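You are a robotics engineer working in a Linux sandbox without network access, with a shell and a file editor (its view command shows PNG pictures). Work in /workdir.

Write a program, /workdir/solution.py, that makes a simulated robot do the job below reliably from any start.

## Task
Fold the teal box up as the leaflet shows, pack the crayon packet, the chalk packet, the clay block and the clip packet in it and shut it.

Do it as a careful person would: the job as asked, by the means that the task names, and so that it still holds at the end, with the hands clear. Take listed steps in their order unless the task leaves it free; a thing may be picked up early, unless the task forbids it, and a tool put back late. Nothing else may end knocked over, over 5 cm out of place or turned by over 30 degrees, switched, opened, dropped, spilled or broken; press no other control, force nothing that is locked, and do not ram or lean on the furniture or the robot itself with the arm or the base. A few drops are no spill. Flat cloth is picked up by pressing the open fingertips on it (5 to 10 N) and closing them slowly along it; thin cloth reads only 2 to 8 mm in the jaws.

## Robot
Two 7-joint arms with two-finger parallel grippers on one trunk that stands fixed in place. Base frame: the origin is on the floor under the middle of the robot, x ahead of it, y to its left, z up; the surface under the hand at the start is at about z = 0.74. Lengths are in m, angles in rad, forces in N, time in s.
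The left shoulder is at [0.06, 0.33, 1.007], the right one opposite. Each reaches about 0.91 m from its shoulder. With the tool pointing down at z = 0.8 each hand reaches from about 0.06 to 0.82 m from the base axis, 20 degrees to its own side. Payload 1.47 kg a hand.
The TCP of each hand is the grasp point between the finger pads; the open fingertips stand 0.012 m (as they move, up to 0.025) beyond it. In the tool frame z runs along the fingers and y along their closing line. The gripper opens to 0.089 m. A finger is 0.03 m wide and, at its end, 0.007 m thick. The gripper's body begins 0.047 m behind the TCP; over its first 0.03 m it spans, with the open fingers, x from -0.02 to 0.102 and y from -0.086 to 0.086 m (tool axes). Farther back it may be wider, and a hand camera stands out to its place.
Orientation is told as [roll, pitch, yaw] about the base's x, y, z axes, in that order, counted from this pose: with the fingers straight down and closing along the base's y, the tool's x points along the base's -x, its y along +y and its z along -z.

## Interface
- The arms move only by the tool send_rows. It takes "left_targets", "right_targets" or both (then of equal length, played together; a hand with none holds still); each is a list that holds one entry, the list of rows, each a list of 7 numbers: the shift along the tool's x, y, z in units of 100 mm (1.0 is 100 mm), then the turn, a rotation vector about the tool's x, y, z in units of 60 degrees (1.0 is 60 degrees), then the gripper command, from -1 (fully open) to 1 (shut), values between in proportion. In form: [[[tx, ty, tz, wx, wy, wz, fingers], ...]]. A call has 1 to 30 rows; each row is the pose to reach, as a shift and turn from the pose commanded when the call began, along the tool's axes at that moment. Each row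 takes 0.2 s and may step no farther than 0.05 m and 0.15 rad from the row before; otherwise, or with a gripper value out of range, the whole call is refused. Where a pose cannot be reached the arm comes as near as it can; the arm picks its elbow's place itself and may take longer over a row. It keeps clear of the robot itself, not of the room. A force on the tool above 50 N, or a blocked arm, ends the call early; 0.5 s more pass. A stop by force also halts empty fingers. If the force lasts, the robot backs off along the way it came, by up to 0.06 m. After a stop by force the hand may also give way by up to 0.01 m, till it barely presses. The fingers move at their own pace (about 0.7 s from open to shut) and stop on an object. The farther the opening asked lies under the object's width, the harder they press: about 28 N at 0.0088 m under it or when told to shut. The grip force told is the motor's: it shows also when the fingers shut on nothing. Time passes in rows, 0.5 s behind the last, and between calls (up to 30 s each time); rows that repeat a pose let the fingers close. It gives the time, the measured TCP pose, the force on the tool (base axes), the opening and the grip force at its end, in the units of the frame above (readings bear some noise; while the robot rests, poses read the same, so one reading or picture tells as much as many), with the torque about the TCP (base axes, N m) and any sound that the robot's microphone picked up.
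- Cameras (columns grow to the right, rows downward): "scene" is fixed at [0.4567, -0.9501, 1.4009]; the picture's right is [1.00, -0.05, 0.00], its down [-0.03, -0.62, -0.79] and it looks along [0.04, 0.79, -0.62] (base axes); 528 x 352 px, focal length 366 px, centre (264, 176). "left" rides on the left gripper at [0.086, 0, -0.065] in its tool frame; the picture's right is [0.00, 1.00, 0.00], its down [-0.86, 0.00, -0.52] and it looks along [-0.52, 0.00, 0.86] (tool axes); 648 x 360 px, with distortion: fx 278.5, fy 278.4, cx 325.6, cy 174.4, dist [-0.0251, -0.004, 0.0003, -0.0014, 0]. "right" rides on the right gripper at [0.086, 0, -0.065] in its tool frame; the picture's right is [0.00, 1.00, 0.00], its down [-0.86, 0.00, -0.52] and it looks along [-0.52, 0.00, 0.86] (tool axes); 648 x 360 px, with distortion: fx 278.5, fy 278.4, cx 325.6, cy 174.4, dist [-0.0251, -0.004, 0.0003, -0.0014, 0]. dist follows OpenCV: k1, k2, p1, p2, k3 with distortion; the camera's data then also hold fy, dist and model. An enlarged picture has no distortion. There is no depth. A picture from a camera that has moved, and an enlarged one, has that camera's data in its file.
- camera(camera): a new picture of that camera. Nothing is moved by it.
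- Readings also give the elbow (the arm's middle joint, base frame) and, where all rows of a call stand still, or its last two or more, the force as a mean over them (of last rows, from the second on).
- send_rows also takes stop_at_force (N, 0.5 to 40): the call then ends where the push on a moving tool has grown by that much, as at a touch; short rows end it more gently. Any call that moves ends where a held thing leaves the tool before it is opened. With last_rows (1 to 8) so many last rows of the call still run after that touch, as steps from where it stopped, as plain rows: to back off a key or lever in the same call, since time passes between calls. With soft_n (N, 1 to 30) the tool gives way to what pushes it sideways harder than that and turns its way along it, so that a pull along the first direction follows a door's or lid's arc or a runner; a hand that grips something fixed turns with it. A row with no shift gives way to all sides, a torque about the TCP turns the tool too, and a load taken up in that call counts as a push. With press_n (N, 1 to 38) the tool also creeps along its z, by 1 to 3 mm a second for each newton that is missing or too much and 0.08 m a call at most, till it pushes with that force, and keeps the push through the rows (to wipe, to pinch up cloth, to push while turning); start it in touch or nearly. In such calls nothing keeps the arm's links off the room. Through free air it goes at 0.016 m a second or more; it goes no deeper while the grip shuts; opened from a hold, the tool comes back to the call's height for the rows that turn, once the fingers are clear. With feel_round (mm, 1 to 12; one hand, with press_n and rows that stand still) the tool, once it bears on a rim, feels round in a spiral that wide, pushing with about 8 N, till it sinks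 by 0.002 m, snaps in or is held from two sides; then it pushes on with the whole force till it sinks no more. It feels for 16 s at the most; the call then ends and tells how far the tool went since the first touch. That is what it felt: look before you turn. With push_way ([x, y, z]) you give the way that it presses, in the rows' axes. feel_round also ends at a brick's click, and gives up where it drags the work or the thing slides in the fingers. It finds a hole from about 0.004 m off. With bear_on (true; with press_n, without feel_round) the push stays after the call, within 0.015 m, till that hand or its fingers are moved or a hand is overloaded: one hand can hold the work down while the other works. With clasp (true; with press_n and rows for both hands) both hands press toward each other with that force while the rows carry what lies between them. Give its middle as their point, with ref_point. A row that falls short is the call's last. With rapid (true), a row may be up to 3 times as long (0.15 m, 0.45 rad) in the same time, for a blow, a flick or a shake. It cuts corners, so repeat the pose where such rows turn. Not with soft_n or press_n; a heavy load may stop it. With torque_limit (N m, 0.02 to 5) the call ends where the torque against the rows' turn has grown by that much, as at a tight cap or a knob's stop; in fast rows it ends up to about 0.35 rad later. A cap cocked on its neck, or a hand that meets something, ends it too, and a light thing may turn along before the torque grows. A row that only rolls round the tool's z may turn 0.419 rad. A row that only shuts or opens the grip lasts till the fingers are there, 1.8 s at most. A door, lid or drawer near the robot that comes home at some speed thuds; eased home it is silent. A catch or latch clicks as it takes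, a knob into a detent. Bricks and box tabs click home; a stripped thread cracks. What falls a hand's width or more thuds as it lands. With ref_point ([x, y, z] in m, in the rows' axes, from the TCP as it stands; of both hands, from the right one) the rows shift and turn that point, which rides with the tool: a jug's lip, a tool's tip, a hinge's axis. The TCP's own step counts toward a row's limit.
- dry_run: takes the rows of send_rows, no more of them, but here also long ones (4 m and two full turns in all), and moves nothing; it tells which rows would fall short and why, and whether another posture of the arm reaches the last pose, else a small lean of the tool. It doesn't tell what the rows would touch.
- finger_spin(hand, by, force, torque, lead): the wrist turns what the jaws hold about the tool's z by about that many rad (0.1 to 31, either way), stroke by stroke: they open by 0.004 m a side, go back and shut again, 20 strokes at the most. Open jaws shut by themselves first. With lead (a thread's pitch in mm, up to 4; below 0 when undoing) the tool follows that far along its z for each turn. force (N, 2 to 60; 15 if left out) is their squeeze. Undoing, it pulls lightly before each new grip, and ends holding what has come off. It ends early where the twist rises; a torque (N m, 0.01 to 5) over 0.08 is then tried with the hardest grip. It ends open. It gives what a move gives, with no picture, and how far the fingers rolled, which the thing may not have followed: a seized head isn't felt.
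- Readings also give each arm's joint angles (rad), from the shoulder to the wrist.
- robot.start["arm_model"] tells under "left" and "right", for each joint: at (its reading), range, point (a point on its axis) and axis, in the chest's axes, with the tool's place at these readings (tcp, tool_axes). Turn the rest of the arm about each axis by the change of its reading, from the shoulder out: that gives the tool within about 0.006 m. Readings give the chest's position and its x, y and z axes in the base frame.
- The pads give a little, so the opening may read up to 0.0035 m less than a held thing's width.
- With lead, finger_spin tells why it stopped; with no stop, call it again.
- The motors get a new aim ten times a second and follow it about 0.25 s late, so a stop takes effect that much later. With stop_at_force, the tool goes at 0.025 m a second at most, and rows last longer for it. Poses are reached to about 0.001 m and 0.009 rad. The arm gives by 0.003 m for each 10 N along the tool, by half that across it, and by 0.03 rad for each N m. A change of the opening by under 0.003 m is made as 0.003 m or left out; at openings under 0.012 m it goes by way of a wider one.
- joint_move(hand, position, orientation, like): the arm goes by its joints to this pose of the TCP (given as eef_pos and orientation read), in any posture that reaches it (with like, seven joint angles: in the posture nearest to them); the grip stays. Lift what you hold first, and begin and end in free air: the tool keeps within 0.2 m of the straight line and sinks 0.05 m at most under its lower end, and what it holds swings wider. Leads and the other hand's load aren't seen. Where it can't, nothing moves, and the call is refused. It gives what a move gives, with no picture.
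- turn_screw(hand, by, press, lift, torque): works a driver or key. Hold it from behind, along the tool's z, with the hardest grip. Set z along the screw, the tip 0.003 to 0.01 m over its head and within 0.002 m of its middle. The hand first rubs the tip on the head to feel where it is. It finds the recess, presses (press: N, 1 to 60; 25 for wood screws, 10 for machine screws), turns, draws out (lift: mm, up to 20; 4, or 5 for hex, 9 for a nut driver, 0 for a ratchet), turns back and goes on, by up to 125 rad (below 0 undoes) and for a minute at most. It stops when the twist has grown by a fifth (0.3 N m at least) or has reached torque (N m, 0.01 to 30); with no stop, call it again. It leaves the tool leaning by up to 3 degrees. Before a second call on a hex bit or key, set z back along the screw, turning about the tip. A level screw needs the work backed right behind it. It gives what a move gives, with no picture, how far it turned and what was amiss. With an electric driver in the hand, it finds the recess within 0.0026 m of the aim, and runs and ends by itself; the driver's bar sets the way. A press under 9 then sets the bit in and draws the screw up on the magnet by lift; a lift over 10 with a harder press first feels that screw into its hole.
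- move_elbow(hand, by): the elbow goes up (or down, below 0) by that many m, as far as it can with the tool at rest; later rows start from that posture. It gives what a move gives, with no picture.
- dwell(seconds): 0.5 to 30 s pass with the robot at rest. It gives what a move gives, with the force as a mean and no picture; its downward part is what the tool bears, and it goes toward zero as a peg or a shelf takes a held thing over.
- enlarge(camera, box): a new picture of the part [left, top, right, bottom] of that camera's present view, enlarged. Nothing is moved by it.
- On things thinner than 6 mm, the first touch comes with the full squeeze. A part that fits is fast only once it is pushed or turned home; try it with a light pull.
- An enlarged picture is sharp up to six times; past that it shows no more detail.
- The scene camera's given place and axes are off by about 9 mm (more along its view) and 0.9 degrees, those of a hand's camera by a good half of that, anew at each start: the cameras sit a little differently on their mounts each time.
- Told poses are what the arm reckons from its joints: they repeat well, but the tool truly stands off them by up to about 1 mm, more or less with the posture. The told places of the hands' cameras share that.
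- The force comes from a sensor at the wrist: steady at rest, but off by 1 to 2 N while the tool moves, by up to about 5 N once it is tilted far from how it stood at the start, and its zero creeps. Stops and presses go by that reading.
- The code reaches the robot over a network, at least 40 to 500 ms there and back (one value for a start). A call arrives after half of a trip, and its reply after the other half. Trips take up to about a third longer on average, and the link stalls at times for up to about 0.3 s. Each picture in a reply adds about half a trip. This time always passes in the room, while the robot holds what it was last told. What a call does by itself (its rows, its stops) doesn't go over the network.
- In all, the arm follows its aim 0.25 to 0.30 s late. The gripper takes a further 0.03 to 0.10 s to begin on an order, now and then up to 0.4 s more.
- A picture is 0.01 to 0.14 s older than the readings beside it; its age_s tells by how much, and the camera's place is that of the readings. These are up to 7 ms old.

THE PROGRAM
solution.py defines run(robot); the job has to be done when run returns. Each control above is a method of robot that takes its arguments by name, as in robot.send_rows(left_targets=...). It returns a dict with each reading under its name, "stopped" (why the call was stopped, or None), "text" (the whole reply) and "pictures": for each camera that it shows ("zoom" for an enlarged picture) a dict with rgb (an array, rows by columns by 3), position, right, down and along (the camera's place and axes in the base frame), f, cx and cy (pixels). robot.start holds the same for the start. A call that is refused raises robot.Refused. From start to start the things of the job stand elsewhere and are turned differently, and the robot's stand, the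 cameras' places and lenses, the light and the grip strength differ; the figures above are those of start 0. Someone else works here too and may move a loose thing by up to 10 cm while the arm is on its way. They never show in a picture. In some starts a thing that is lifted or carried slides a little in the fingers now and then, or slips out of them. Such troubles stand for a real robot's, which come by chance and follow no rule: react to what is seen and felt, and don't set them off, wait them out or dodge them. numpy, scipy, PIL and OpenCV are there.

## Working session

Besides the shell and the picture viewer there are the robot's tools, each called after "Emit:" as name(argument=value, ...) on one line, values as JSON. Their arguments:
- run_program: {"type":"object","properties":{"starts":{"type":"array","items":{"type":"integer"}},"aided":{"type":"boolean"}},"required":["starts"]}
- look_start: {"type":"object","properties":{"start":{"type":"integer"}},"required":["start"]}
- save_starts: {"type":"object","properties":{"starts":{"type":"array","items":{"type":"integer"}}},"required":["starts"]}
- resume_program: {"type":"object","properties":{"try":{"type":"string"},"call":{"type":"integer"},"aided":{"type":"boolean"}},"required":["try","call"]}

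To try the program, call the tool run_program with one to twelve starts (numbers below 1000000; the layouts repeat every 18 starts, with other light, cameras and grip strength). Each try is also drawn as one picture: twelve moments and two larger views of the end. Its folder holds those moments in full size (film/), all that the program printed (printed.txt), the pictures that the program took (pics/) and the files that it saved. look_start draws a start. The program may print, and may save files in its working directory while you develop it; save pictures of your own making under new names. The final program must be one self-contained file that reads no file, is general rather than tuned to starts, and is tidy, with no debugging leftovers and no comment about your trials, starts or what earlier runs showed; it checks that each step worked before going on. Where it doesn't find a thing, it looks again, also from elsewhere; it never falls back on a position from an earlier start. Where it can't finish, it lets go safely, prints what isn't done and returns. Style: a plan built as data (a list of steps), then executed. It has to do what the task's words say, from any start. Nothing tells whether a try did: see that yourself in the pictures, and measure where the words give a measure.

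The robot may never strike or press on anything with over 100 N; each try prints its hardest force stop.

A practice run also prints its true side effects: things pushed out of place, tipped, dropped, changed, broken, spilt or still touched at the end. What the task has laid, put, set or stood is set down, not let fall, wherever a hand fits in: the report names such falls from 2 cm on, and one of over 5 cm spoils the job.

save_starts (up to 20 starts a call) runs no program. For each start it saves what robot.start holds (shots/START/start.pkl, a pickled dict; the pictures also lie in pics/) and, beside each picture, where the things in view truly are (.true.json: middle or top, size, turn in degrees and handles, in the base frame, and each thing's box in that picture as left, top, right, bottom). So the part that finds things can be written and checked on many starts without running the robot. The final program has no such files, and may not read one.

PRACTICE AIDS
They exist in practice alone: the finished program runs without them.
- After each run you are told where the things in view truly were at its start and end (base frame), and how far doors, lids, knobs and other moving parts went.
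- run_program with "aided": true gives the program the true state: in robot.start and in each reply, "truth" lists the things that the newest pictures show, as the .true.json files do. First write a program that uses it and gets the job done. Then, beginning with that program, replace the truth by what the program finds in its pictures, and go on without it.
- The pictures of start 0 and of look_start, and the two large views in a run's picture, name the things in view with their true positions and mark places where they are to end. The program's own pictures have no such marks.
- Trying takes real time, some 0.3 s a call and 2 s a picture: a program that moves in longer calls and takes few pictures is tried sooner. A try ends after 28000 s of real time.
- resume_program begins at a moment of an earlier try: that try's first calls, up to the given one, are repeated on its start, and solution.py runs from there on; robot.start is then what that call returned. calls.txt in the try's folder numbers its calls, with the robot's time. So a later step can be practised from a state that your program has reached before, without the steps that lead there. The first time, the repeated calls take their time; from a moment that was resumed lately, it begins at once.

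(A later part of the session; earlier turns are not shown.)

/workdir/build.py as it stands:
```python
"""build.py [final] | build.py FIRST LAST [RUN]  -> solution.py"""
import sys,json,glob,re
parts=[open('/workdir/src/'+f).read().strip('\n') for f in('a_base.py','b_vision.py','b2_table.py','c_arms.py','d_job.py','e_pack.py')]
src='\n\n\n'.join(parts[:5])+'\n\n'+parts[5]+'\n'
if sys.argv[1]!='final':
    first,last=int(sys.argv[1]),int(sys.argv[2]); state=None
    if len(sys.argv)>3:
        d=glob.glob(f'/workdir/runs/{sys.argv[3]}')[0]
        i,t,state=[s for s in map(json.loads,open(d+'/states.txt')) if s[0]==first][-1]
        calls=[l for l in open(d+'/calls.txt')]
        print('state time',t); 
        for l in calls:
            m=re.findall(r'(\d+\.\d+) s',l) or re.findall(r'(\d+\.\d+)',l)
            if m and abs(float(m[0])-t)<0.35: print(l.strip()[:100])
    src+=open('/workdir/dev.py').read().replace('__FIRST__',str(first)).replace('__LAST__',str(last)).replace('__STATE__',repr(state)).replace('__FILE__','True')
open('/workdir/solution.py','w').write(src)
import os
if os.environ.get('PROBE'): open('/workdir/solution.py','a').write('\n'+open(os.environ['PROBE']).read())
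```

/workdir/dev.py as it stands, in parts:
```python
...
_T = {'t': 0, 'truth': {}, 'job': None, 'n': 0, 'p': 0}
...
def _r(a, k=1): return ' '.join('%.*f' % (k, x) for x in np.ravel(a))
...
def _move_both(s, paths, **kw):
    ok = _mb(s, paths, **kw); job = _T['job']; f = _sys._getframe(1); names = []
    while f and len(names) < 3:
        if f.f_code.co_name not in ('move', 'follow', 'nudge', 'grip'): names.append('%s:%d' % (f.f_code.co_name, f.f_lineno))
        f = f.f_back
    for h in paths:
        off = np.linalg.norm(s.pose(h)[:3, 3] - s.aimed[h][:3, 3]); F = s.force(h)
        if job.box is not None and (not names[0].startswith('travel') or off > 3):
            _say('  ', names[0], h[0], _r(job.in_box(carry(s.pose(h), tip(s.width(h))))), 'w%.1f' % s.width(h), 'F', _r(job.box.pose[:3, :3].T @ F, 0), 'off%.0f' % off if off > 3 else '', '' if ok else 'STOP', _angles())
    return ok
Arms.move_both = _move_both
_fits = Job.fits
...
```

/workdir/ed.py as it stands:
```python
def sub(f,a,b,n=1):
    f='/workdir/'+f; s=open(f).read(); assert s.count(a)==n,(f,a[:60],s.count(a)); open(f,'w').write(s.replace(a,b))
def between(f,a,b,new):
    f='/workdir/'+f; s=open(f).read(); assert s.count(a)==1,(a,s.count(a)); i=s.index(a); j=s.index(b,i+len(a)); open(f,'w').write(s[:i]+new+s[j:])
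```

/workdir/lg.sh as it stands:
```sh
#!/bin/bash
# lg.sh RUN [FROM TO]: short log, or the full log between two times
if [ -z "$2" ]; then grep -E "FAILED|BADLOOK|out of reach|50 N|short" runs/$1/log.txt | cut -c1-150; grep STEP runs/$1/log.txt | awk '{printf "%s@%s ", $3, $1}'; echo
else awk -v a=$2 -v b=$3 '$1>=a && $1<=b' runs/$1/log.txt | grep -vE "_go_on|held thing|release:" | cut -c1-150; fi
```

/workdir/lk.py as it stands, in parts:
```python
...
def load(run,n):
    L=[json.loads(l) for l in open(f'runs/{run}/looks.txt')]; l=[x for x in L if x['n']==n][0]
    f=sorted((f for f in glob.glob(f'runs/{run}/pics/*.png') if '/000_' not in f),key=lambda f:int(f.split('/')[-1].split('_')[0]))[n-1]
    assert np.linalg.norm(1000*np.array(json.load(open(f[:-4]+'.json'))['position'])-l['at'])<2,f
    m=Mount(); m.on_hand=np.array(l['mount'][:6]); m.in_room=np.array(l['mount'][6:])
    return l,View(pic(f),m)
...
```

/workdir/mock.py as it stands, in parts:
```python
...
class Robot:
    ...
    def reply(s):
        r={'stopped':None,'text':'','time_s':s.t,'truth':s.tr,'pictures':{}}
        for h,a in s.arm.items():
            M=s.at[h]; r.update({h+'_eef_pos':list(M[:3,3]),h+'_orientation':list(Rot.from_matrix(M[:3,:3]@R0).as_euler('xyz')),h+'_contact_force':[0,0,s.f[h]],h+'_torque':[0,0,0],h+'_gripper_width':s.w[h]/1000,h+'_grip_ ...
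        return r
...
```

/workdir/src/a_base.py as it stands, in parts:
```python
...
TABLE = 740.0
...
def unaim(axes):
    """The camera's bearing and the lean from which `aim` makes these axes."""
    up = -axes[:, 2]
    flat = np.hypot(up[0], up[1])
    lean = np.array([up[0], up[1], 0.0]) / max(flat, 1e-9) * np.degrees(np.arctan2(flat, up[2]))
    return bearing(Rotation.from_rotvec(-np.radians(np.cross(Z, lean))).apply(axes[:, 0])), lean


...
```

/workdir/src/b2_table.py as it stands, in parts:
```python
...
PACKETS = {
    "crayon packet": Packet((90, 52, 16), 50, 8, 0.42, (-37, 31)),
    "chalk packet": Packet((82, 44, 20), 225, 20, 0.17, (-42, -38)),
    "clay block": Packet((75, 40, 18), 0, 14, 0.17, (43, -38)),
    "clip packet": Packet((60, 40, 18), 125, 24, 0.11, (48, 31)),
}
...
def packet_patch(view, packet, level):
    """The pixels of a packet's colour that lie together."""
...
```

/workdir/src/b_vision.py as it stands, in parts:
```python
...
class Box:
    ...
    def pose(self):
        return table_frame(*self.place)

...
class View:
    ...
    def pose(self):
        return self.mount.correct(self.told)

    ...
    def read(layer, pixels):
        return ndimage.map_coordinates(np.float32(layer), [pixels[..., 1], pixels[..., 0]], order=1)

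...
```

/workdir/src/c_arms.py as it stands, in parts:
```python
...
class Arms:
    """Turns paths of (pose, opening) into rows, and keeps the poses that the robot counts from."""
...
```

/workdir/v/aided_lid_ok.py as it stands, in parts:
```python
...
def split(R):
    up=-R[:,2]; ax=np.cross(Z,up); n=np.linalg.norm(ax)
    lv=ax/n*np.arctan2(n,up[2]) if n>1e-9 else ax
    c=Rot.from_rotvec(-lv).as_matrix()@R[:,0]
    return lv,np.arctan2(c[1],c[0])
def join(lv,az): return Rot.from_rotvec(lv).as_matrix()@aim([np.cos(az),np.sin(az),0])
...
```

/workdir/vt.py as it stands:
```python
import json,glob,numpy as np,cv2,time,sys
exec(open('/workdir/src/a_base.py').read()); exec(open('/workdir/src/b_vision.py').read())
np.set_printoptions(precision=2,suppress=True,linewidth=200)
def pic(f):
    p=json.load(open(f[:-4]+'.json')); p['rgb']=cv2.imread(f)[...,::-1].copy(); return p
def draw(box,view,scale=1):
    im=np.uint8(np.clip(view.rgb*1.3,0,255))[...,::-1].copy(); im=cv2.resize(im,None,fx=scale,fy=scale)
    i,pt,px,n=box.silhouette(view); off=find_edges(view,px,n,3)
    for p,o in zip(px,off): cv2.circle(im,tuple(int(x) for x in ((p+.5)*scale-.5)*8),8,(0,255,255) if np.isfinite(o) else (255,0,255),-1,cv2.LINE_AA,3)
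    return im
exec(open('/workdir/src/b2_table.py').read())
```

View /workdir/v/m.png

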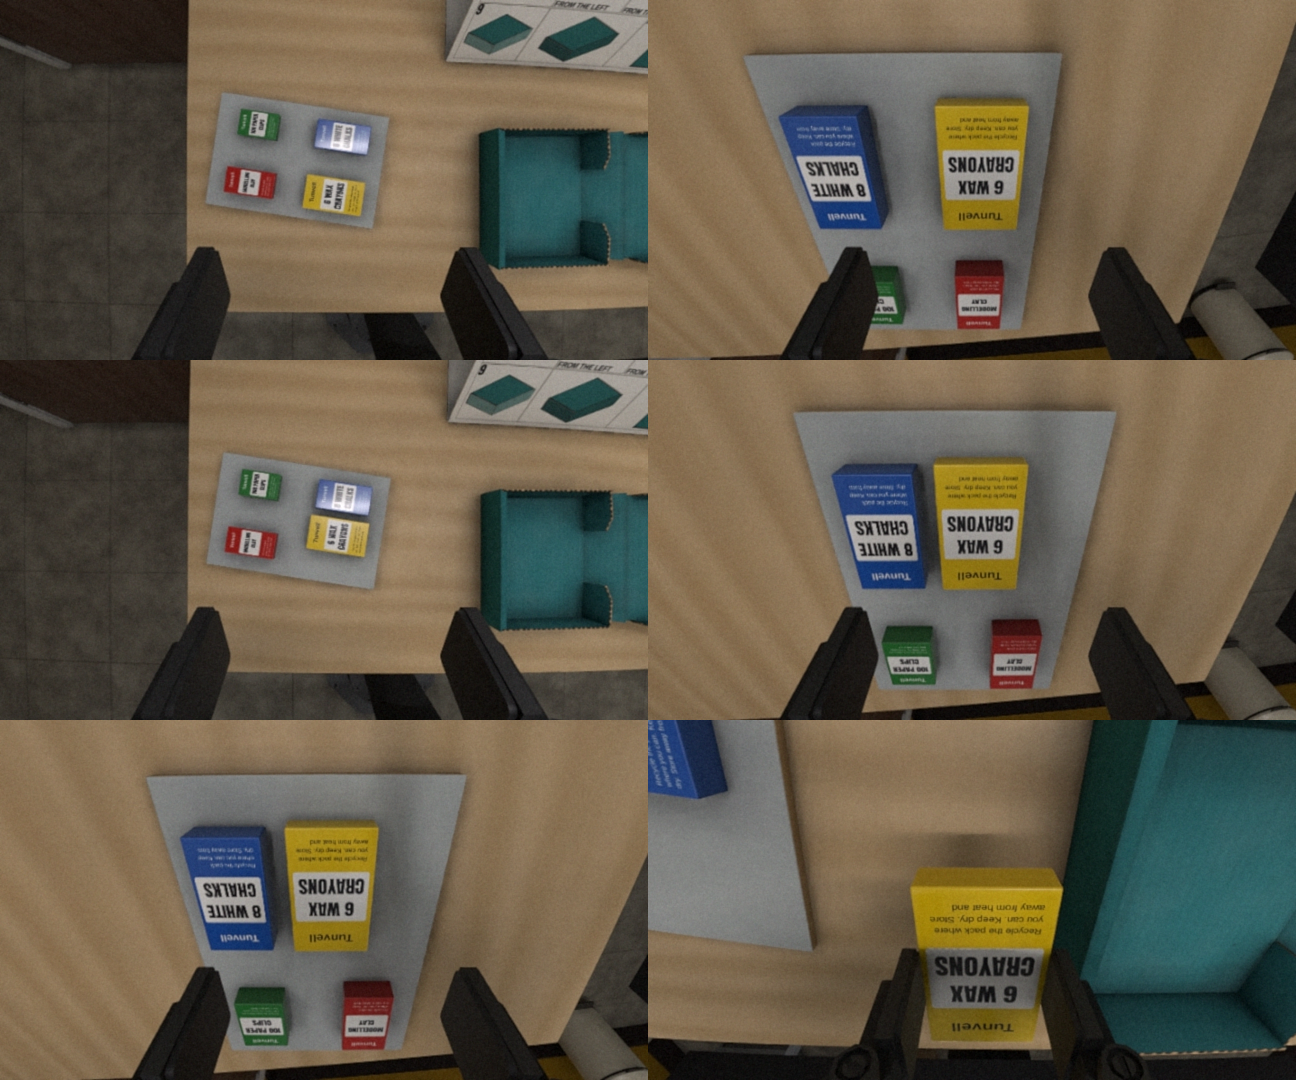

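```bash
cd /workdir && ls runs | tr '\n' ' ' | cut -c1-2500; echo; for r in $(ls runs | grep -E "^0(4[0-9]|5[0-9])"); do if grep -q SIGHT runs/$r/log.txt 2>/dev/null; then echo -n "$r: "; grep SIGHT runs/$r/log.txt | awk '$7>800 {printf "%s(%s,%s,%s %s)|%s ", substr($4,1,3),$5,$6,$7,$9,$13}'; echo; fi; done
```

```text
002_start4 003_start1 004_start1 005_start1 006_start7 007_start7 008_start7 009_start7 010_start7 011_start7 012_start7 013_start7 014_start7 015_start7 016_start7 017_start7 018_start7 019_start7 020_start7 021_start9 022_start9 023_start9 024_start9 025_start9 026_start9 027_start9 028_start9 029_start9 030_start9 031_start9 032_start9 033_start9 034_start9 035_start9 036_start9 037_start9 038_start9 039_start9 040_start9 041_start1 041_start11 041_start13 041_start15 041_start3 041_start8 043_start9 044_start13 044_start8 044_start9 045_start9 046_start9 047_start9 048_start9 049_start1 049_start11 049_start13 049_start16 049_start3 049_start8 050_start16 051_start18 051_start20 051_start23 051_start26 051_start28 051_start29 051_start31 051_start32 

048_start9: cra(607.8,-33.0,923.0 m1.0)|-1.0 cha(610.5,-30.6,923.0 m0.7)|-1.0 cla(610.3,-29.4,923.0 m0.9)|1.0 cli(611.9,-27.4,923.0 m0.9)|0.0 
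049_start1: cra(411.8,4.7,813.0 m18.9)|0.0 cha(411.8,11.9,813.0 m0.6)|-1.0 cla(411.1,10.2,813.0 m11.8)|1.0 cli(414.3,15.2,813.0 m1.1)|0.0 
049_start13: cra(475.9,-12.8,813.0 m11.9)|1.0 cha(480.4,-6.9,813.0 m1.1)|1.0 cla(475.8,-7.4,813.0 m8.0)|-2.0 cli(479.4,-4.0,813.0 m0.7)|0.0 
049_start16: cra(480.1,37.6,813.0 m1.3)|1.0 cha(483.8,38.7,813.0 m0.5)|1.0 cla(479.3,39.5,813.0 m5.7)|0.0 cli(490.9,42.6,813.0 m7.1)|8.0 
049_start3: cra(462.1,27.8,813.0 m18.2)|1.0 cha(469.2,33.3,813.0 m0.7)|0.0 cla(467.5,37.4,813.0 m0.8)|0.0 cli(467.7,37.6,813.0 m0.7)|0.0 
049_start8: 
051_start20: cra(482.9,24.0,813.0 m11.3)|0.0 cha(488.1,29.9,813.0 m1.1)|1.0 cla(488.4,32.7,813.0 m0.9)|0.0 cli(488.3,32.6,813.0 m0.7)|0.0 
051_start23: cra(486.8,27.7,813.0 m11.7)|1.0 cha(489.4,33.8,813.0 m0.9)|0.0 cla(490.5,36.6,813.0 m1.6)|1.0 cli(489.7,37.3,813.0 m1.7)|-1.0 
051_start26: cra(349.6,-39.2,813.0 m19.6)|1.0 cha(354.0,-27.5,813.0 m0.8)|1.0 cla(354.6,-24.9,813.0 m0.7)|1.0 cli(355.2,-24.1,813.0 m2.1)|1.0 
051_start28: cra(487.3,23.7,813.0 m10.0)|1.0 cha(490.7,29.5,813.0 m0.6)|0.0 cla(489.8,31.0,813.0 m0.8)|0.0 cli(491.9,30.8,813.0 m3.6)|1.0 
051_start29: cra(421.9,-32.6,813.0 m0.7)|0.0 cha(421.0,-29.9,813.0 m0.6)|0.0 cla(420.3,-28.0,813.0 m2.1)|0.0 cli(422.6,-27.5,813.0 m1.2)|0.0 
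051_start31: cra(473.3,2.8,813.0 m9.8)|1.0 cha(477.8,9.4,813.0 m0.8)|1.0 cla(478.3,10.9,813.0 m0.5)|0.0 cli(477.0,10.3,813.0 m0.9)|0.0 
051_start32: cra(490.7,30.2,813.0 m8.3)|10.0 
```

```bash
cd /workdir && ./lg.sh 051_start18 365 470 | head -60; grep -n -E "^ *(1[6-9][0-9]|2[0-1][0-9])\b" runs/051_start18/calls.txt | sed -n 1,5p | cut -c1-200
```

```text
 367    _play:594 r -77.1 38.7 31.4 w3.2 F -2 -1 0   rfe148
 367    twist_ear:1020 r -77.1 38.7 31.4 w3.2 F -2 -1 0   
 369    twist_ear:1022 r -50.8 83.4 32.3 w3.2 F 1 0 -0   rfe90
 370    twist_ear:1023 r -50.8 83.2 31.4 w24.1 F 0 -1 0   rfe87
 372    twist_ear:1024 r -52.4 83.1 74.3 w24.1 F 0 -0 0   
 375  LOOK #32 473.1 -206.3 9.6 | 0.1 1.7 -0.4 | e0.46 n178 m0 
 375 STEP 8 fold the front wall up #169
 382     >> left hand out of reach, approached as far as the arm can: row 13 (row 13: joint 7 at its end (1 is at the shoulder); short by 0.006 m and 
 384  LOOK #33 472.9 -206.8 9.6 | 0.9 1.2 -0.4 | e0.35 n194 m0 
 387    hold:844 r -0.2 -41.4 13.9 w29.5 F 0 -1 0   
 389    hold:851 r 0.1 -41.8 8.9 w30.2 F -2 1 18 off8  
 390    hold:854 r -0.0 -41.8 8.7 w31.3 F -3 2 28 off13  
 390  LOOK #34 472.7 -206.8 9.6 | 0.7 1.2 -0.4 | e0.40 n176 m0 
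 402    _play:594 l 0.7 184.2 14.5 w36.0 F -1 -0 1   
 402    _play:594 l 0.7 184.2 14.5 w36.0 F -1 -0 1   
 403    prise:934 l 0.5 184.4 2.5 w36.4 F -2 1 7 off4  
 405    prise:937 l 0.9 178.0 2.6 w36.4 F 1 1 2   
 410    prise:939 l -0.4 143.2 53.5 w36.0 F -1 -0 0   wt11
 412    prise:943 l 0.5 185.2 29.4 w36.0 F -1 -0 0   
 417    raise_front:1050 l 1.8 134.2 45.5 w36.7 F -1 4 1   fw14 wt38 iw14
 419    raise_front:1051 l 1.8 143.4 33.0 w3.2 F 1 -5 0 off4  fw10 wt42 iw21
 422     >> left hand out of reach, approached as far as the arm can: row 11 (row 11: the arm is stretched; short by 0.008 m and 0.017 rad)
 422    raise_front:1054 l 3.5 111.7 77.5 w2.9 F 5 1 -4   fw59 wt20 iw6
 423     >> left hand out of reach, approached as far as the arm can: row 1 (row 1: the arm is stretched; short by 0.009 m and 0.035 rad)
 423    raise_front:1055 l 3.1 111.4 77.5 w2.9 F 4 1 -4   
 424     >> stopped in row 1 (right hand): the force on the tool passed its limit at 50 N (the readings are from after the stop); the commanded pose i
 425    _after_stop:606 r 1.7 -43.6 8.7 w32.0 F -1 -0 30 off14  fw47 wt26 iw10
 426     >> left hand out of reach, approached as far as the arm can: row 3 (row 3: joint 6 at its end (1 is at the shoulder); short by 0.015 m and 0.
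 426    _play:594 l 2.2 113.6 106.1 w29.9 F -1 -0 0   fw26 wt19 iw7
 426    raise_front:1056 l 2.2 113.6 106.1 w29.9 F -1 -0 0   
 428     >> left hand out of reach, approached as far as the arm can: row 1 (row 1: joint 6 at its end (1 is at the shoulder); short by 0.01 m and 0.0
 428  LOOK #35 474.9 -211.7 9.6 | -0.1 -1.7 -0.4 | e1.25 n69 m0 fw24/26 wt22/19
 428 FAILED 8 Failed('the front wall did not come up')
 430    let_go:1282 l 0.4 120.9 135.4 w36.0 F -1 -0 0   
 431    let_go:1283 l 0.4 120.9 135.4 w36.0 F -1 -0 0   
 434    _play:594 r -0.7 -36.4 78.8 w29.5 F 0 -1 -0   
 436    let_go:1285 l 16.7 219.4 135.1 w36.0 F -1 -0 0   
 448    _play:594 l 84.4 433.5 340.0 w88.9 F 0 -1 1   
 448    _play:594 l 84.4 433.5 340.0 w88.9 F 0 -1 1   
 453  LOOK #37 474.3 -208.7 9.7 | 0.3 1.3 -0.3 | e0.36 n247 m0 fw28/26 wt20/19 iw3/7
 460     >> left hand out of reach, approached as far as the arm can: row 6 (row 6: joint 6, 7 at its end (1 is at the shoulder); short by 0.019 m and
 460  LOOK #38 474.4 -208.6 9.7 | 0.4 1.4 -0.3 | e0.47 n147 m0 fw26/26
 469     >> left hand out of reach, approached as far as the arm can: row 4 (row 4: joint 6 at its end (1 is at the shoulder); short by 0.007 m and 0.
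160:160 351.7 s send_rows
161:161 353.9 s send_rows
162:162 355.7 s send_rows
163:163 362.4 s send_rows
164:164 366.7 s send_rows
```

```bash
cd /workdir && python3 - <<'E'
import pickle,glob,numpy as np
f=glob.glob('shots/*/start.pkl')[0]; s=pickle.load(open(f,'rb'))
for h in('left','right'):
    m=s['arm_model'][h]
    print(h, type(m), m.keys() if isinstance(m,dict) else len(m))
    for j in (m['joints'] if isinstance(m,dict) and 'joints' in m else m): print('  ',j)
E
python3 build.py 7 9 051_start18; cat p1.py | head -30
```

```text
left <class 'dict'> dict_keys(['at', 'range', 'point', 'axis', 'slides', 'tcp', 'tool_axes'])
   at
   range
   point
   axis
   slides
   tcp
   tool_axes
right <class 'dict'> dict_keys(['at', 'range', 'point', 'axis', 'slides', 'tcp', 'tool_axes'])
   at
   range
   point
   axis
   slides
   tcp
   tool_axes
state time 331.7
149 331.7 s send_rows
150 331.9 s camera
def _probe(job, thing=None):
    def drag(step, depth, speed, spots=(170, -320), width=60):
        holds = (Hold("left", (0, spots[0]), np.zeros(3), width, U), Hold("right", (0, spots[1]), np.zeros(3), width, -V))
        def paths(height):
            return {h.hand: [(job.at(aim(h.camera), (*h.spot, height), tip(width)), width)] for h in holds}
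        job.station({hand: path[0] for hand, path in paths(70).items()})
        job.arms.move_both(paths(8), speed=80)
        start = job.box.place.copy(); step = np.array(step, float)
        drag = paths(depth)
        for part in np.linspace(0, 1, 2 + int(job.box.distance(start + step) / 20))[1:]:
            job.box = Box(start + part * step, job.box.angles)
            drag = {hand: drag[hand] + path for hand, path in paths(depth).items()}
        job.arms.move_both(drag, speed=speed, rest=2)
        job.arms.move_both(paths(70), speed=120)
        job.box = Box(start + step / 2, job.box.angles)
        job.stand_by(*HANDS); job.look("right")
        _say("DRAG", step, depth, speed, spots, "->", _r(job.box.place - start))
    job.stand_by(*HANDS); job.look("right")
    drag((-40, 50, 20), -3, 25)
    drag((0, 0, 6), -3, 25)
    drag((-15, 0, 0), -3, 25)
    drag((0, -15, 0), -3, 25)
    drag((15, 0, 0), 0, 25)
    drag((0, 0, -6), 0, 25)
    drag((0, -40, 0), 0, 50)
    drag((0, 0, 6), 0, 25, (170, -280))
PLAN[:] = [_ALL[1]]
_perform = lambda job, step: _probe(job)
```

```bash
cd /workdir && python3 - <<'E'
import pickle,glob,numpy as np
np.set_printoptions(precision=3,suppress=True,linewidth=150)
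f=sorted(glob.glob('shots/*/start.pkl'))[0]; s=pickle.load(open(f,'rb')); print(f, [k for k in s])
for h in('left','right'):
    m=s['arm_model'][h]
    for k in m: print(h,k,np.array(m[k]).round(3).tolist())
E
python3 - <<'E'
exec(open('/workdir/ed.py').read())
sub('/workdir/dev.py',"    return ok\nArms.move_both = _move_both","""    for h in paths:
        if names[0].startswith('travel') or 'reach' in s.reply['text'] or _T.get('joints'):
            with open('joints.txt', 'a') as f: print('%4.0f' % _T['t'], _T.get('step'), names[1], h[0], _r(np.degrees(s.reply[h + '_joint angles']), 0), '| tcp', _r(s.pose(h)[:3, 3], 0), '| elb', _r(1000 * np.array(s.reply[h + '_elbow']), 0), '| cam %.0f' % unaim(s.pose(h)[:3, :3])[0], 'REACH' if 'out of reach' in s.reply['text'] else '', file=f)
    return ok
Arms.move_both = _move_both""")
E
python3 build.py 7 9 051_start18
```

```text
shots/0/start.pkl ['stopped', 'text', 'time_s', 'left_eef_pos', 'left_orientation', 'left_contact_force', 'left_torque', 'left_gripper_width', 'left_grip_force', 'left_joint angles', 'left_elbow', 'right_eef_pos', 'right_orientation', 'right_contact_force', 'right_torque', 'right_gripper_width', 'right_grip_force', 'right_joint angles', 'right_elbow', 'chest position', 'chest axes', 'pictures', 'arm_model']
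left at [1.689, -0.414, -1.274, 2.091, -0.424, 1.209, -2.543]
left range [[-3.054, 3.054], [-2.025, 2.059], [-3.054, 3.054], [-0.052, 3.159], [-3.054, 3.054], [-1.658, 3.107], [-3.054, 3.054]]
left point [[0.06, 0.33, 0.0], [0.06, 0.33, 0.0], [0.074, 0.447, 0.268], [0.122, 0.427, 0.274], [0.425, 0.259, 0.219], [0.425, 0.259, 0.219], [0.488, 0.216, 0.122]]
left axis [[0.0, 0.0, -1.0], [0.993, -0.118, 0.0], [-0.047, -0.399, -0.916], [0.393, 0.835, -0.384], [-0.773, 0.527, 0.354], [0.563, 0.826, 0.0], [-0.0, 0.0, 1.0]]
state time 331.7
149 331.7 s send_rows
150 331.9 s cameraTraceback (most recent call last):
  File "<stdin>", line 6, in <module>
numpy._core._exceptions._UFuncOutputCastingError: Cannot cast ufunc 'multiply' output from dtype('float64') to dtype('bool') with casting rule 'same_kind'
Traceback (most recent call last):
  File "<stdin>", line 2, in <module>
  File "<string>", line 2, in sub
FileNotFoundError: [Errno 2] No such file or directory: '/workdir//workdir/dev.py'
```

Emit:
resume_program(try="051_start18", call=149, aided=true)

```text
start 18: the program ran to its end; ended at 428 s after 42 calls; force stops 0; side effects: art box is still touched; picture: runs/052_start18/film.png
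truly, at the start (base frame, m): teal box middle [0.462, -0.216, 0.741], turned -157.0 degrees; crayon packet middle [0.578, 0.161, 0.757], turned -88.0 degrees; teal box inside top [0.462, -0.217, 0.743], turned -157.0 degrees; chalk packet middle [0.58, 0.071, 0.759], turned -88.0 degrees; clay block middle [0.708, 0.165, 0.758], turned -88.0 degrees; clip packet middle [0.71, 0.075, 0.758], turned -88.0 degrees; teal box front wall middle [0.418, -0.111, 0.741], turned to -0.0 degrees (shut 90.0, open 0.0); teal box wall top middle [0.407, -0.084, 0.741], turned to -0.0 degrees (shut 90.0, open 0.0); teal box right side middle [0.343, -0.265, 0.741], turned to 0.0 degrees (shut 90.0, open 0.0); teal box right front ear middle [0.3, -0.161, 0.741], turned to -0.0 degrees (shut 90.0, open 0.0); teal box inner wall middle [0.395, -0.056, 0.741], turned to -0.0 degrees (shut 90.0, open 0.0); teal box back wall middle [0.505, -0.32, 0.741], turned to -0.0 degrees (shut 90.0, open 0.0); teal box left side middle [0.58, -0.166, 0.741], turned to 0.0 degrees (shut 90.0, open 0.0); teal box left front ear middle [0.536, -0.063, 0.741], turned to -0.0 degrees (shut 90.0, open 0.0); teal box right back ear middle [0.387, -0.369, 0.741], turned to 0.0 degrees (shut 90.0, open 0.0); order board middle [0.644, 0.118, 0.744], turned -88.0 degrees
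truly, at the end (base frame, m): teal box middle [0.475, -0.21, 0.741], turned -170.0 degrees; crayon packet middle [0.578, 0.161, 0.757], turned -88.0 degrees; teal box inside top [0.476, -0.211, 0.743], turned -170.0 degrees; chalk packet middle [0.58, 0.071, 0.759], turned -88.0 degrees; clay block middle [0.708, 0.165, 0.758], turned -88.0 degrees; clip packet middle [0.71, 0.075, 0.758], turned -88.0 degrees; teal box back wall middle [0.494, -0.321, 0.741], turned to 0.2 degrees (shut 90.0, open 0.0); teal box right back ear middle [0.417, -0.305, 0.769], turned to 86.9 degrees (shut 90.0, open 0.0); teal box left back ear middle [0.562, -0.281, 0.769], turned to 87.9 degrees (shut 90.0, open 0.0); teal box inner wall middle [0.45, -0.057, 0.79], turned to 8.7 degrees (shut 90.0, open 0.0); teal box right side middle [0.374, -0.227, 0.768], turned to 87.7 degrees (shut 90.0, open 0.0); teal box left side middle [0.577, -0.193, 0.768], turned to 87.6 degrees (shut 90.0, open 0.0); teal box wall top middle [0.453, -0.075, 0.768], turned to 17.2 degrees (shut 90.0, open 0.0); teal box front wall middle [0.457, -0.101, 0.753], turned to 26.4 degrees (shut 90.0, open 0.0); teal box right front ear middle [0.389, -0.138, 0.769], turned to 86.7 degrees (shut 90.0, open 0.0); teal box left front ear middle [0.533, -0.114, 0.769], turned to 86.3 degrees (shut 90.0, open 0.0)
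truly, parts that move: teal box front wall turns from 90 (shut) to 0 (open) degrees: -0 at the start, -0.2 to 58.9 on the way, 26.4 at the end; teal box wall top turns from 90 (shut) to 0 (open) degrees: -0 at the start, -0.2 to 38.8 on the way, 17.2 at the end; teal box right side turns from 90 (shut) to 0 (open) degrees: 0 at the start, 0 to 148.8 on the way, 87.7 at the end; teal box right front ear turns from 90 (shut) to 0 (open) degrees: -0 at the start, -36.2 to 148.5 on the way, 86.7 at the end; teal box inner wall turns from 90 (shut) to 0 (open) degrees: -0 at the start, -0.8 to 24 on the way, 8.7 at the end; teal box back wall turns from 90 (shut) to 0 (open) degrees: -0 at the start, -0.7 to 2.1 on the way, 0.2 at the end; teal box left side turns from 90 (shut) to 0 (open) degrees: 0 at the start, 0 to 146.9 on the way, 87.6 at the end; teal box left front ear turns from 90 (shut) to 0 (open) degrees: -0 at the start, -27.9 to 148.3 on the way, 86.3 at the end
The box is folded, packed and shut.
```

```bash
cd /workdir && cat ed.py; python3 - <<'E'
import pickle,glob,numpy as np
s=pickle.load(open('shots/0/start.pkl','rb'))
for h in('left','right'):
    m=s['arm_model'][h]
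    for k in m:
        if h=='right' or k in('slides','tcp','tool_axes'): print(h,k,np.array(m[k],float).round(3).tolist())
exec(open('/workdir/ed.py').read())
sub('dev.py',"    return ok\nArms.move_both = _move_both","""    for h in paths:
        if names[0].startswith('travel') or 'reach' in s.reply['text'] or _T.get('joints'):
            with open('joints.txt', 'a') as f: print('%4.0f' % _T['t'], _T.get('step'), names[1], h[0], _r(np.degrees(s.reply[h + '_joint angles']), 0), '| tcp', _r(s.pose(h)[:3, 3], 0), '| elb', _r(1000 * np.array(s.reply[h + '_elbow']), 0), '| cam %.0f' % unaim(s.pose(h)[:3, :3])[0], 'REACH' if 'out of reach' in s.reply['text'] else '', file=f)
    return ok
Arms.move_both = _move_both""")
E
python3 build.py 7 9 051_start18
```

```text
def sub(f,a,b,n=1):
    f='/workdir/'+f; s=open(f).read(); assert s.count(a)==n,(f,a[:60],s.count(a)); open(f,'w').write(s.replace(a,b))
def between(f,a,b,new):
    f='/workdir/'+f; s=open(f).read(); assert s.count(a)==1,(a,s.count(a)); i=s.index(a); j=s.index(b,i+len(a)); open(f,'w').write(s[:i]+new+s[j:])
left slides [0.0, 0.0, 0.0, 0.0, 0.0, 0.0, 0.0]
left tcp [0.488, 0.216, -0.027]
left tool_axes [[-1.0, -0.0, -0.0], [-0.0, 1.0, -0.0], [0.0, -0.0, -1.0]]
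right at [1.439, -0.428, -0.892, 2.174, -0.347, 1.266, -2.439]
right range [[-3.054, 3.054], [-2.025, 2.059], [-3.054, 3.054], [-0.052, 3.159], [-3.054, 3.054], [-1.658, 3.107], [-3.054, 3.054]]
right point [[0.06, -0.33, 0.0], [0.06, -0.33, 0.0], [0.044, -0.451, 0.266], [0.088, -0.426, 0.28], [0.372, -0.221, 0.247], [0.372, -0.221, 0.247], [0.43, -0.172, 0.15]]
right axis [[0.0, 0.0, 1.0], [-0.991, 0.131, 0.0], [-0.055, -0.412, 0.91], [-0.53, 0.784, 0.323], [0.728, 0.616, -0.301], [-0.646, 0.763, -0.001], [-0.0, -0.001, -1.0]]
right slides [0.0, 0.0, 0.0, 0.0, 0.0, 0.0, 0.0]
right tcp [0.43, -0.172, -0.0]
right tool_axes [[-1.0, -0.0, 0.0], [-0.0, 1.0, -0.001], [-0.0, -0.001, -1.0]]
state time 331.7
149 331.7 s send_rows
150 331.9 s camera
```

Emit:
resume_program(try="051_start18", call=149, aided=true)

```text
start 18: the program ran to its end; ended at 429 s after 44 calls; force stops 1, the hardest at 50 N; side effects: art box is still touched; picture: runs/053_start18/film.png
truly, at the start (base frame, m): teal box middle [0.462, -0.216, 0.741], turned -157.0 degrees; crayon packet middle [0.578, 0.161, 0.757], turned -88.0 degrees; teal box inside top [0.462, -0.217, 0.743], turned -157.0 degrees; chalk packet middle [0.58, 0.071, 0.759], turned -88.0 degrees; clay block middle [0.708, 0.165, 0.758], turned -88.0 degrees; clip packet middle [0.71, 0.075, 0.758], turned -88.0 degrees; teal box front wall middle [0.418, -0.111, 0.741], turned to -0.0 degrees (shut 90.0, open 0.0); teal box wall top middle [0.407, -0.084, 0.741], turned to -0.0 degrees (shut 90.0, open 0.0); teal box right side middle [0.343, -0.265, 0.741], turned to 0.0 degrees (shut 90.0, open 0.0); teal box right front ear middle [0.3, -0.161, 0.741], turned to -0.0 degrees (shut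 90.0, open 0.0); teal box inner wall middle [0.395, -0.056, 0.741], turned to -0.0 degrees (shut 90.0, open 0.0); teal box back wall middle [0.505, -0.32, 0.741], turned to -0.0 degrees (shut 90.0, open 0.0); teal box left side middle [0.58, -0.166, 0.741], turned to 0.0 degrees (shut 90.0, open 0.0); teal box left front ear middle [0.536, -0.063, 0.741], turned to -0.0 degrees (shut 90.0, open 0.0); teal box right back ear middle [0.387, -0.369, 0.741], turned to 0.0 degrees (shut 90.0, open 0.0); order board middle [0.644, 0.118, 0.744], turned -88.0 degrees
truly, at the end (base frame, m): teal box middle [0.475, -0.213, 0.741], turned -171.0 degrees; crayon packet middle [0.578, 0.161, 0.757], turned -88.0 degrees; teal box inside top [0.475, -0.215, 0.743], turned -171.0 degrees; chalk packet middle [0.58, 0.071, 0.759], turned -88.0 degrees; clay block middle [0.708, 0.165, 0.758], turned -88.0 degrees; clip packet middle [0.71, 0.075, 0.758], turned -88.0 degrees; teal box back wall middle [0.494, -0.325, 0.741], turned to 0.2 degrees (shut 90.0, open 0.0); teal box right back ear middle [0.417, -0.309, 0.769], turned to 86.9 degrees (shut 90.0, open 0.0); teal box left back ear middle [0.561, -0.284, 0.769], turned to 87.8 degrees (shut 90.0, open 0.0); teal box right side middle [0.374, -0.23, 0.768], turned to 87.7 degrees (shut 90.0, open 0.0); teal box left side middle [0.576, -0.196, 0.768], turned to 87.6 degrees (shut 90.0, open 0.0); teal box right front ear middle [0.389, -0.142, 0.769], turned to 86.6 degrees (shut 90.0, open 0.0); teal box left front ear middle [0.534, -0.117, 0.769], turned to 86.2 degrees (shut 90.0, open 0.0); teal box front wall middle [0.457, -0.104, 0.753], turned to 26.1 degrees (shut 90.0, open 0.0); teal box inner wall middle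 [0.45, -0.06, 0.79], turned to 8.2 degrees (shut 90.0, open 0.0); teal box lid middle [0.512, -0.431, 0.742], turned to -0.1 degrees (shut 90.0, open 0.0)
truly, parts that move: teal box front wall turns from 90 (shut) to 0 (open) degrees: -0 at the start, -0.4 to 57.6 on the way, 26.1 at the end; teal box wall top turns from 90 (shut) to 0 (open) degrees: -0 at the start, -0.3 to 37.7 on the way, 16.6 at the end; teal box right side turns from 90 (shut) to 0 (open) degrees: 0 at the start, 0 to 88.3 on the way, 87.7 at the end; teal box right front ear turns from 90 (shut) to 0 (open) degrees: -0 at the start, -16.8 to 148.4 on the way, 86.6 at the end; teal box inner wall turns from 90 (shut) to 0 (open) degrees: -0 at the start, -0.8 to 22.5 on the way, 8.2 at the end; teal box back wall turns from 90 (shut) to 0 (open) degrees: -0 at the start, -0.5 to 3.1 on the way, 0.2 at the end; teal box left side turns from 90 (shut) to 0 (open) degrees: 0 at the start, 0 to 87.9 on the way, 87.6 at the end; teal box left front ear turns from 90 (shut) to 0 (open) degrees: -0 at the start, -0 to 86.3 on the way, 86.2 at the end
The box is folded, packed and shut.
```

```bash
cd /workdir && cat runs/053_start18/joints.txt | cut -c1-140
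```

```text
 336 7 station:742 l 19 40 -1 89 -131 -43 85 | tcp 526 -2 838 | elb 277 255 1196 | cam -80 
 337 7 station:742 r 38 0 -44 127 -0 53 74 | tcp 507 -375 910 | elb 112 -335 1300 | cam -80 
 351 7 twist_ear:1015 r 86 -12 -47 151 -17 36 -64 | tcp 334 -97 832 | elb 96 -357 1301 | cam 117 
 375 7 station:742 r 72 -1 -77 127 -1 53 75 | tcp 505 -374 910 | elb 111 -339 1300 | cam -80 
 381 8 station:742 l 59 69 -84 58 -88 -92 176 | tcp 524 -50 935 | elb 247 120 1105 | cam -7 REACH
 383 8 station:742 r 58 15 -60 131 46 58 47 | tcp 482 -258 838 | elb 154 -268 1283 | cam -80 
 401 8 prise:932 l 52 49 -20 79 -155 -52 -148 | tcp 442 -23 778 | elb 232 143 1163 | cam 9 
 413 8 raise_front:1049 l 44 40 -14 92 -150 -42 -158 | tcp 441 -15 790 | elb 231 181 1200 | cam 9 
 422 8 perform:1326 l 50 72 -27 24 -152 -83 -131 | tcp 456 -96 843 | elb 266 119 1050 | cam 10 REACH
 423 8 perform:1326 l 50 73 -27 24 -152 -83 -131 | tcp 456 -96 843 | elb 266 119 1050 | cam 10 REACH
 426 8 move_both:552 l 51 70 -31 25 -149 -85 -132 | tcp 454 -94 873 | elb 264 121 1065 | cam 10 REACH
 426 8 perform:1326 l 51 70 -31 25 -149 -85 -132 | tcp 454 -94 873 | elb 264 121 1065 | cam 10 REACH
 429 8 station:742 l 53 63 -66 46 -107 -85 -159 | tcp 523 -61 941 | elb 261 142 1121 | cam 9 
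```

```bash
cd /workdir && for r in $(ls runs | grep -E "^0(49|51)"); do echo -n "$r: "; python3 - <<E
import json
L=[json.loads(l) for l in open('runs/$r/looks.txt')]
out=[];last={}
for l in L:
    n={2:'right side',3:'left side',11:'left wing',13:'right wing',14:'flap'}.get(l['step'])
    if n and l['now'].get(n,0)>20 and abs(last.get(n,0)-l['now'][n])>1.2: out.append('%s %.0f'%(''.join(w[0] for w in n.split()),l['now'][n])); last[n]=l['now'][n]
print(', '.join(out))
E
done; ./lg.sh 051_start28 505 556
```

```text
049_start1: rs 93, ls 85, lw 92, rw 96, f 63
049_start11: rs 92, ls 85, lw 93
049_start13: rs 92, ls 86, lw 89, lw 100, rw 92, f 60
049_start16: rs 89, ls 85, lw 91, rw 94, f 61
049_start3: rs 91, ls 86, lw 91, rw 94, f 61
049_start8: rs 91, ls 87, lw 92, rw 96, f 62
051_start18: rs 88, ls 82, ls 87
051_start20: rs 85, ls 84, lw 92, rw 88, rw 98, f 62
051_start23: rs 87, ls 84, ls 88, lw 92, rw 91, f 64
051_start26: rs 87, ls 85, lw 93, rw 94, f 62
051_start28: rs 86, ls 84, lw 92, rw 53, rw 98, f 61
051_start29: rs 86, ls 84, lw 93, rw 93, f 62
051_start31: rs 89, ls 85, lw 88, rw 90, f 62
051_start32: rs 90, ls 83, ls 88, lw 93, rw 91, f 61
 507  LOOK #37 482.9 -118.2 5.9 | 0.9 -2.2 -0.1 | e0.70 n143 m0 
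 511    hold:844 l 50.1 -186.3 16.1 w30.4 F 1 1 -0   
 513    hold:851 l 50.1 -185.7 11.7 w30.4 F 1 -1 6 off9  
 515    hold:854 l 49.6 -185.3 11.7 w29.7 F 1 -2 22 off28  
 515  LOOK #38 483.0 -118.3 5.9 | 1.0 -2.3 -0.1 | e0.72 n142 m0 
 521    prise:934 r -125.3 -215.0 2.5 w45.1 F -3 2 11 off3  
 523    prise:937 r -119.4 -215.5 2.5 w45.1 F -5 -1 7   
 527    prise:939 r -104.2 -215.2 29.2 w46.5 F -12 -1 3   rw37
 529    prise:943 r -124.0 -214.8 22.0 w44.4 F 1 0 0 off8  rw14
 530    crease:983 r -132.9 -262.7 6.8 w30.1 F 0 -0 0   
 535    _after_stop:606 l 54.7 -182.8 10.9 w31.1 F 4 2 24 off28  rw63
 537    _play:594 r -57.9 -261.6 12.8 w31.8 F -10 -0 9 off4  rw95
 537    crease:989 r -57.9 -261.6 12.8 w31.8 F -10 -0 9 off4  
 547    crease:991 r -90.8 -261.6 78.5 w30.1 F 0 -0 0   rw53
 551  LOOK #39 490.6 -114.5 9.6 | 0.6 -2.5 -0.4 | e0.77 n129 m0 rw53/53
 551 FAILED 13 Failed('the right wing stands at only 53 degrees')
 554    let_go:1282 r -30.9 -335.9 157.9 w88.6 F 1 0 -0   
 555    let_go:1283 r -30.9 -335.9 157.9 w88.6 F 1 0 -0   
```

```bash
cd /workdir && cat lk.py | head -40; grep -B3 -A14 "SIGHT.*clip.* 813" runs/049_start16/log.txt | cut -c1-140; grep "SIGHT.* 813" runs/051_start26/log.txt runs/051_start20/log.txt runs/049_start1/log.txt | cut -c1-140
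```

```text
"""lk.py RUN N [N..]: draws looks with the mismatch"""
from vt import *
import re
def load(run,n):
    L=[json.loads(l) for l in open(f'runs/{run}/looks.txt')]; l=[x for x in L if x['n']==n][0]
    f=sorted((f for f in glob.glob(f'runs/{run}/pics/*.png') if '/000_' not in f),key=lambda f:int(f.split('/')[-1].split('_')[0]))[n-1]
    assert np.linalg.norm(1000*np.array(json.load(open(f[:-4]+'.json'))['position'])-l['at'])<2,f
    m=Mount(); m.on_hand=np.array(l['mount'][:6]); m.in_room=np.array(l['mount'][6:])
    return l,View(pic(f),m)
if __name__=='__main__':
    ims=[]
    for a in sys.argv[1:]:
        run,n=a.split(':'); l,v=load(run,int(n))
        ang={**l['angles'],**{k:x for k,x in l['now'].items() if k in l['doubt']}}
        b=fit_box(Box(l['truth'] or l['place'],ang),[v],l['doubt'],(8,4,3)); im=draw(b,v)
        px,sh=v.grid(4); cov=b.covers(v,px)
        for p in px[cov&v.wood[px[:,1],px[:,0]]]: im[p[1],p[0]]=(0,0,255)
        for p in px[~cov&v.teal[px[:,1],px[:,0]]]: im[p[1],p[0]]=(255,255,255)
        print(a,b.place,b.error,b.count,mismatch(b,v)); ims.append(im)
    if len(ims)%2: ims.append(ims[0]*0)
    cv2.imwrite('v/m.png',np.vstack([np.hstack(ims[i:i+2]) for i in range(0,len(ims),2)]))
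 856    pick:1145 l 50.8 316.6 13.8 w51.4 F -0 1 -0   
 857    pick:1149 l 50.9 316.4 12.5 w39.9 F -0 0 -0   
 860  LOOK #74 478.2 -97.5 358.1 | 0.2 0.5 0.1 | e0.72 n209 m0 
 860  SIGHT #75 clip  490.9 42.6 813.0 y178 m7.1 | 5.9 0.6 8.0 0.2
 861    pack:1186 l 48.1 32.0 76.0 w39.9 F -0 1 -1   
 864    set_down:1160 l 47.9 31.5 32.9 w39.9 F -1 1 -1   
 865     >> stopped in row 4 (left hand): the force on the tool changed by as much as was asked; the commanded pose now lies on the row's li
 865    set_down:1161 l 47.5 31.7 15.7 w39.9 F -0 0 0  STOP 
 867    set_down:1162 l 47.5 31.7 16.6 w47.3 F -0 1 -0   
 869    set_down:1164 l 47.9 30.7 119.9 w88.9 F -1 0 -1   
 869  SIGHT #76 clip  525.0 -67.6 743.0 y178 m1.4 | -5.0 0.4 0.0 0.1
 869 STEP 20 shut the lid #419
 871  LOOK #77 476.9 -98.4 358.2 | -1.1 -0.4 0.2 | e0.43 n174 m0 bw34/34 l1/-0
 878    shut:1214 l -0.2 102.1 11.5 w59.5 F -0 1 -1   
 886    shut:1216 r 0.6 -120.3 157.6 w88.9 F 0 -1 0   bw88 l6
 892    shut:1218 r 0.4 -48.5 65.9 w89.2 F 1 -1 2   rbe90 bw90 lbe90 l67
 894    shut:1219 l 0.4 113.3 95.1 w59.5 F -0 0 -0   
 896    shut:1220 l 0.7 80.8 76.0 w59.5 F -1 4 0   l69 f109
runs/051_start26/log.txt: 682  SIGHT #52 crayo 349.6 -39.2 813.0 y14 m19.6 | -5.4 -9.2 1.0 2.1
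runs/051_start26/log.txt: 708  SIGHT #57 chalk 354.0 -27.5 813.0 y12 m0.8 | -0.0 -0.5 1.0 0.1
runs/051_start26/log.txt: 734  SIGHT #62 clay  354.6 -24.9 813.0 y11 m0.7 | 0.6 -0.9 1.0 -0.7
runs/051_start26/log.txt: 760  SIGHT #67 clip  355.2 -24.1 813.0 y12 m2.1 | 0.2 -0.1 1.0 -0.3
runs/051_start20/log.txt: 669  SIGHT #59 crayo 482.9 24.0 813.0 y3 m11.3 | -5.1 -6.0 0.0 1.2
runs/051_start20/log.txt: 691  SIGHT #64 chalk 488.1 29.9 813.0 y1 m1.1 | 0.1 -1.1 1.0 0.2
runs/051_start20/log.txt: 715  SIGHT #69 clay  488.4 32.7 813.0 y1 m0.9 | -0.6 -1.3 0.0 -0.1
runs/051_start20/log.txt: 739  SIGHT #74 clip  488.3 32.6 813.0 y1 m0.7 | -0.7 -1.4 0.0 -0.3
runs/049_start1/log.txt: 982  SIGHT #72 crayo 411.8 4.7 813.0 y9 m18.9 | -6.2 -6.3 0.0 1.9
runs/049_start1/log.txt:1010  SIGHT #77 chalk 411.8 11.9 813.0 y8 m0.6 | -1.2 -0.1 -1.0 -0.5
runs/049_start1/log.txt:1040  SIGHT #82 clay  411.1 10.2 813.0 y9 m11.8 | -4.9 -4.8 1.0 1.7
runs/049_start1/log.txt:1068  SIGHT #87 clip  414.3 15.2 813.0 y7 m1.1 | -0.7 0.2 0.0 0.1
```

```bash
cd /workdir && cat vt.py | head -30; cat > hs.py <<'E'
"""hs.py RUN:N:packet ... draws packet patches"""
from lk import *
ims=[]
for a in sys.argv[1:]:
    run,n,name=a.split(':'); l,v=load(run,int(n)); p=[PACKETS[k] for k in PACKETS if k.startswith(name)][0]
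    m=packet_patch(v,p,TABLE+73); im=np.uint8(np.clip(v.rgb,0,255))[...,::-1].copy(); im[m&~ndimage.binary_erosion(m)]=(255,0,255); ims.append(im)
if len(ims)%2: ims.append(ims[0]*0)
cv2.imwrite('v/m.png',np.vstack([np.hstack(ims[i:i+2]) for i in range(0,len(ims),2)]))
E
python3 hs.py 049_start16:75:clip 051_start26:52:cray 051_start20:59:cray 049_start1:82:clay
```

```text
import json,glob,numpy as np,cv2,time,sys
exec(open('/workdir/src/a_base.py').read()); exec(open('/workdir/src/b_vision.py').read())
np.set_printoptions(precision=2,suppress=True,linewidth=200)
def pic(f):
    p=json.load(open(f[:-4]+'.json')); p['rgb']=cv2.imread(f)[...,::-1].copy(); return p
def draw(box,view,scale=1):
    im=np.uint8(np.clip(view.rgb*1.3,0,255))[...,::-1].copy(); im=cv2.resize(im,None,fx=scale,fy=scale)
    i,pt,px,n=box.silhouette(view); off=find_edges(view,px,n,3)
    for p,o in zip(px,off): cv2.circle(im,tuple(int(x) for x in ((p+.5)*scale-.5)*8),8,(0,255,255) if np.isfinite(o) else (255,0,255),-1,cv2.LINE_AA,3)
    return im
exec(open('/workdir/src/b2_table.py').read())
```

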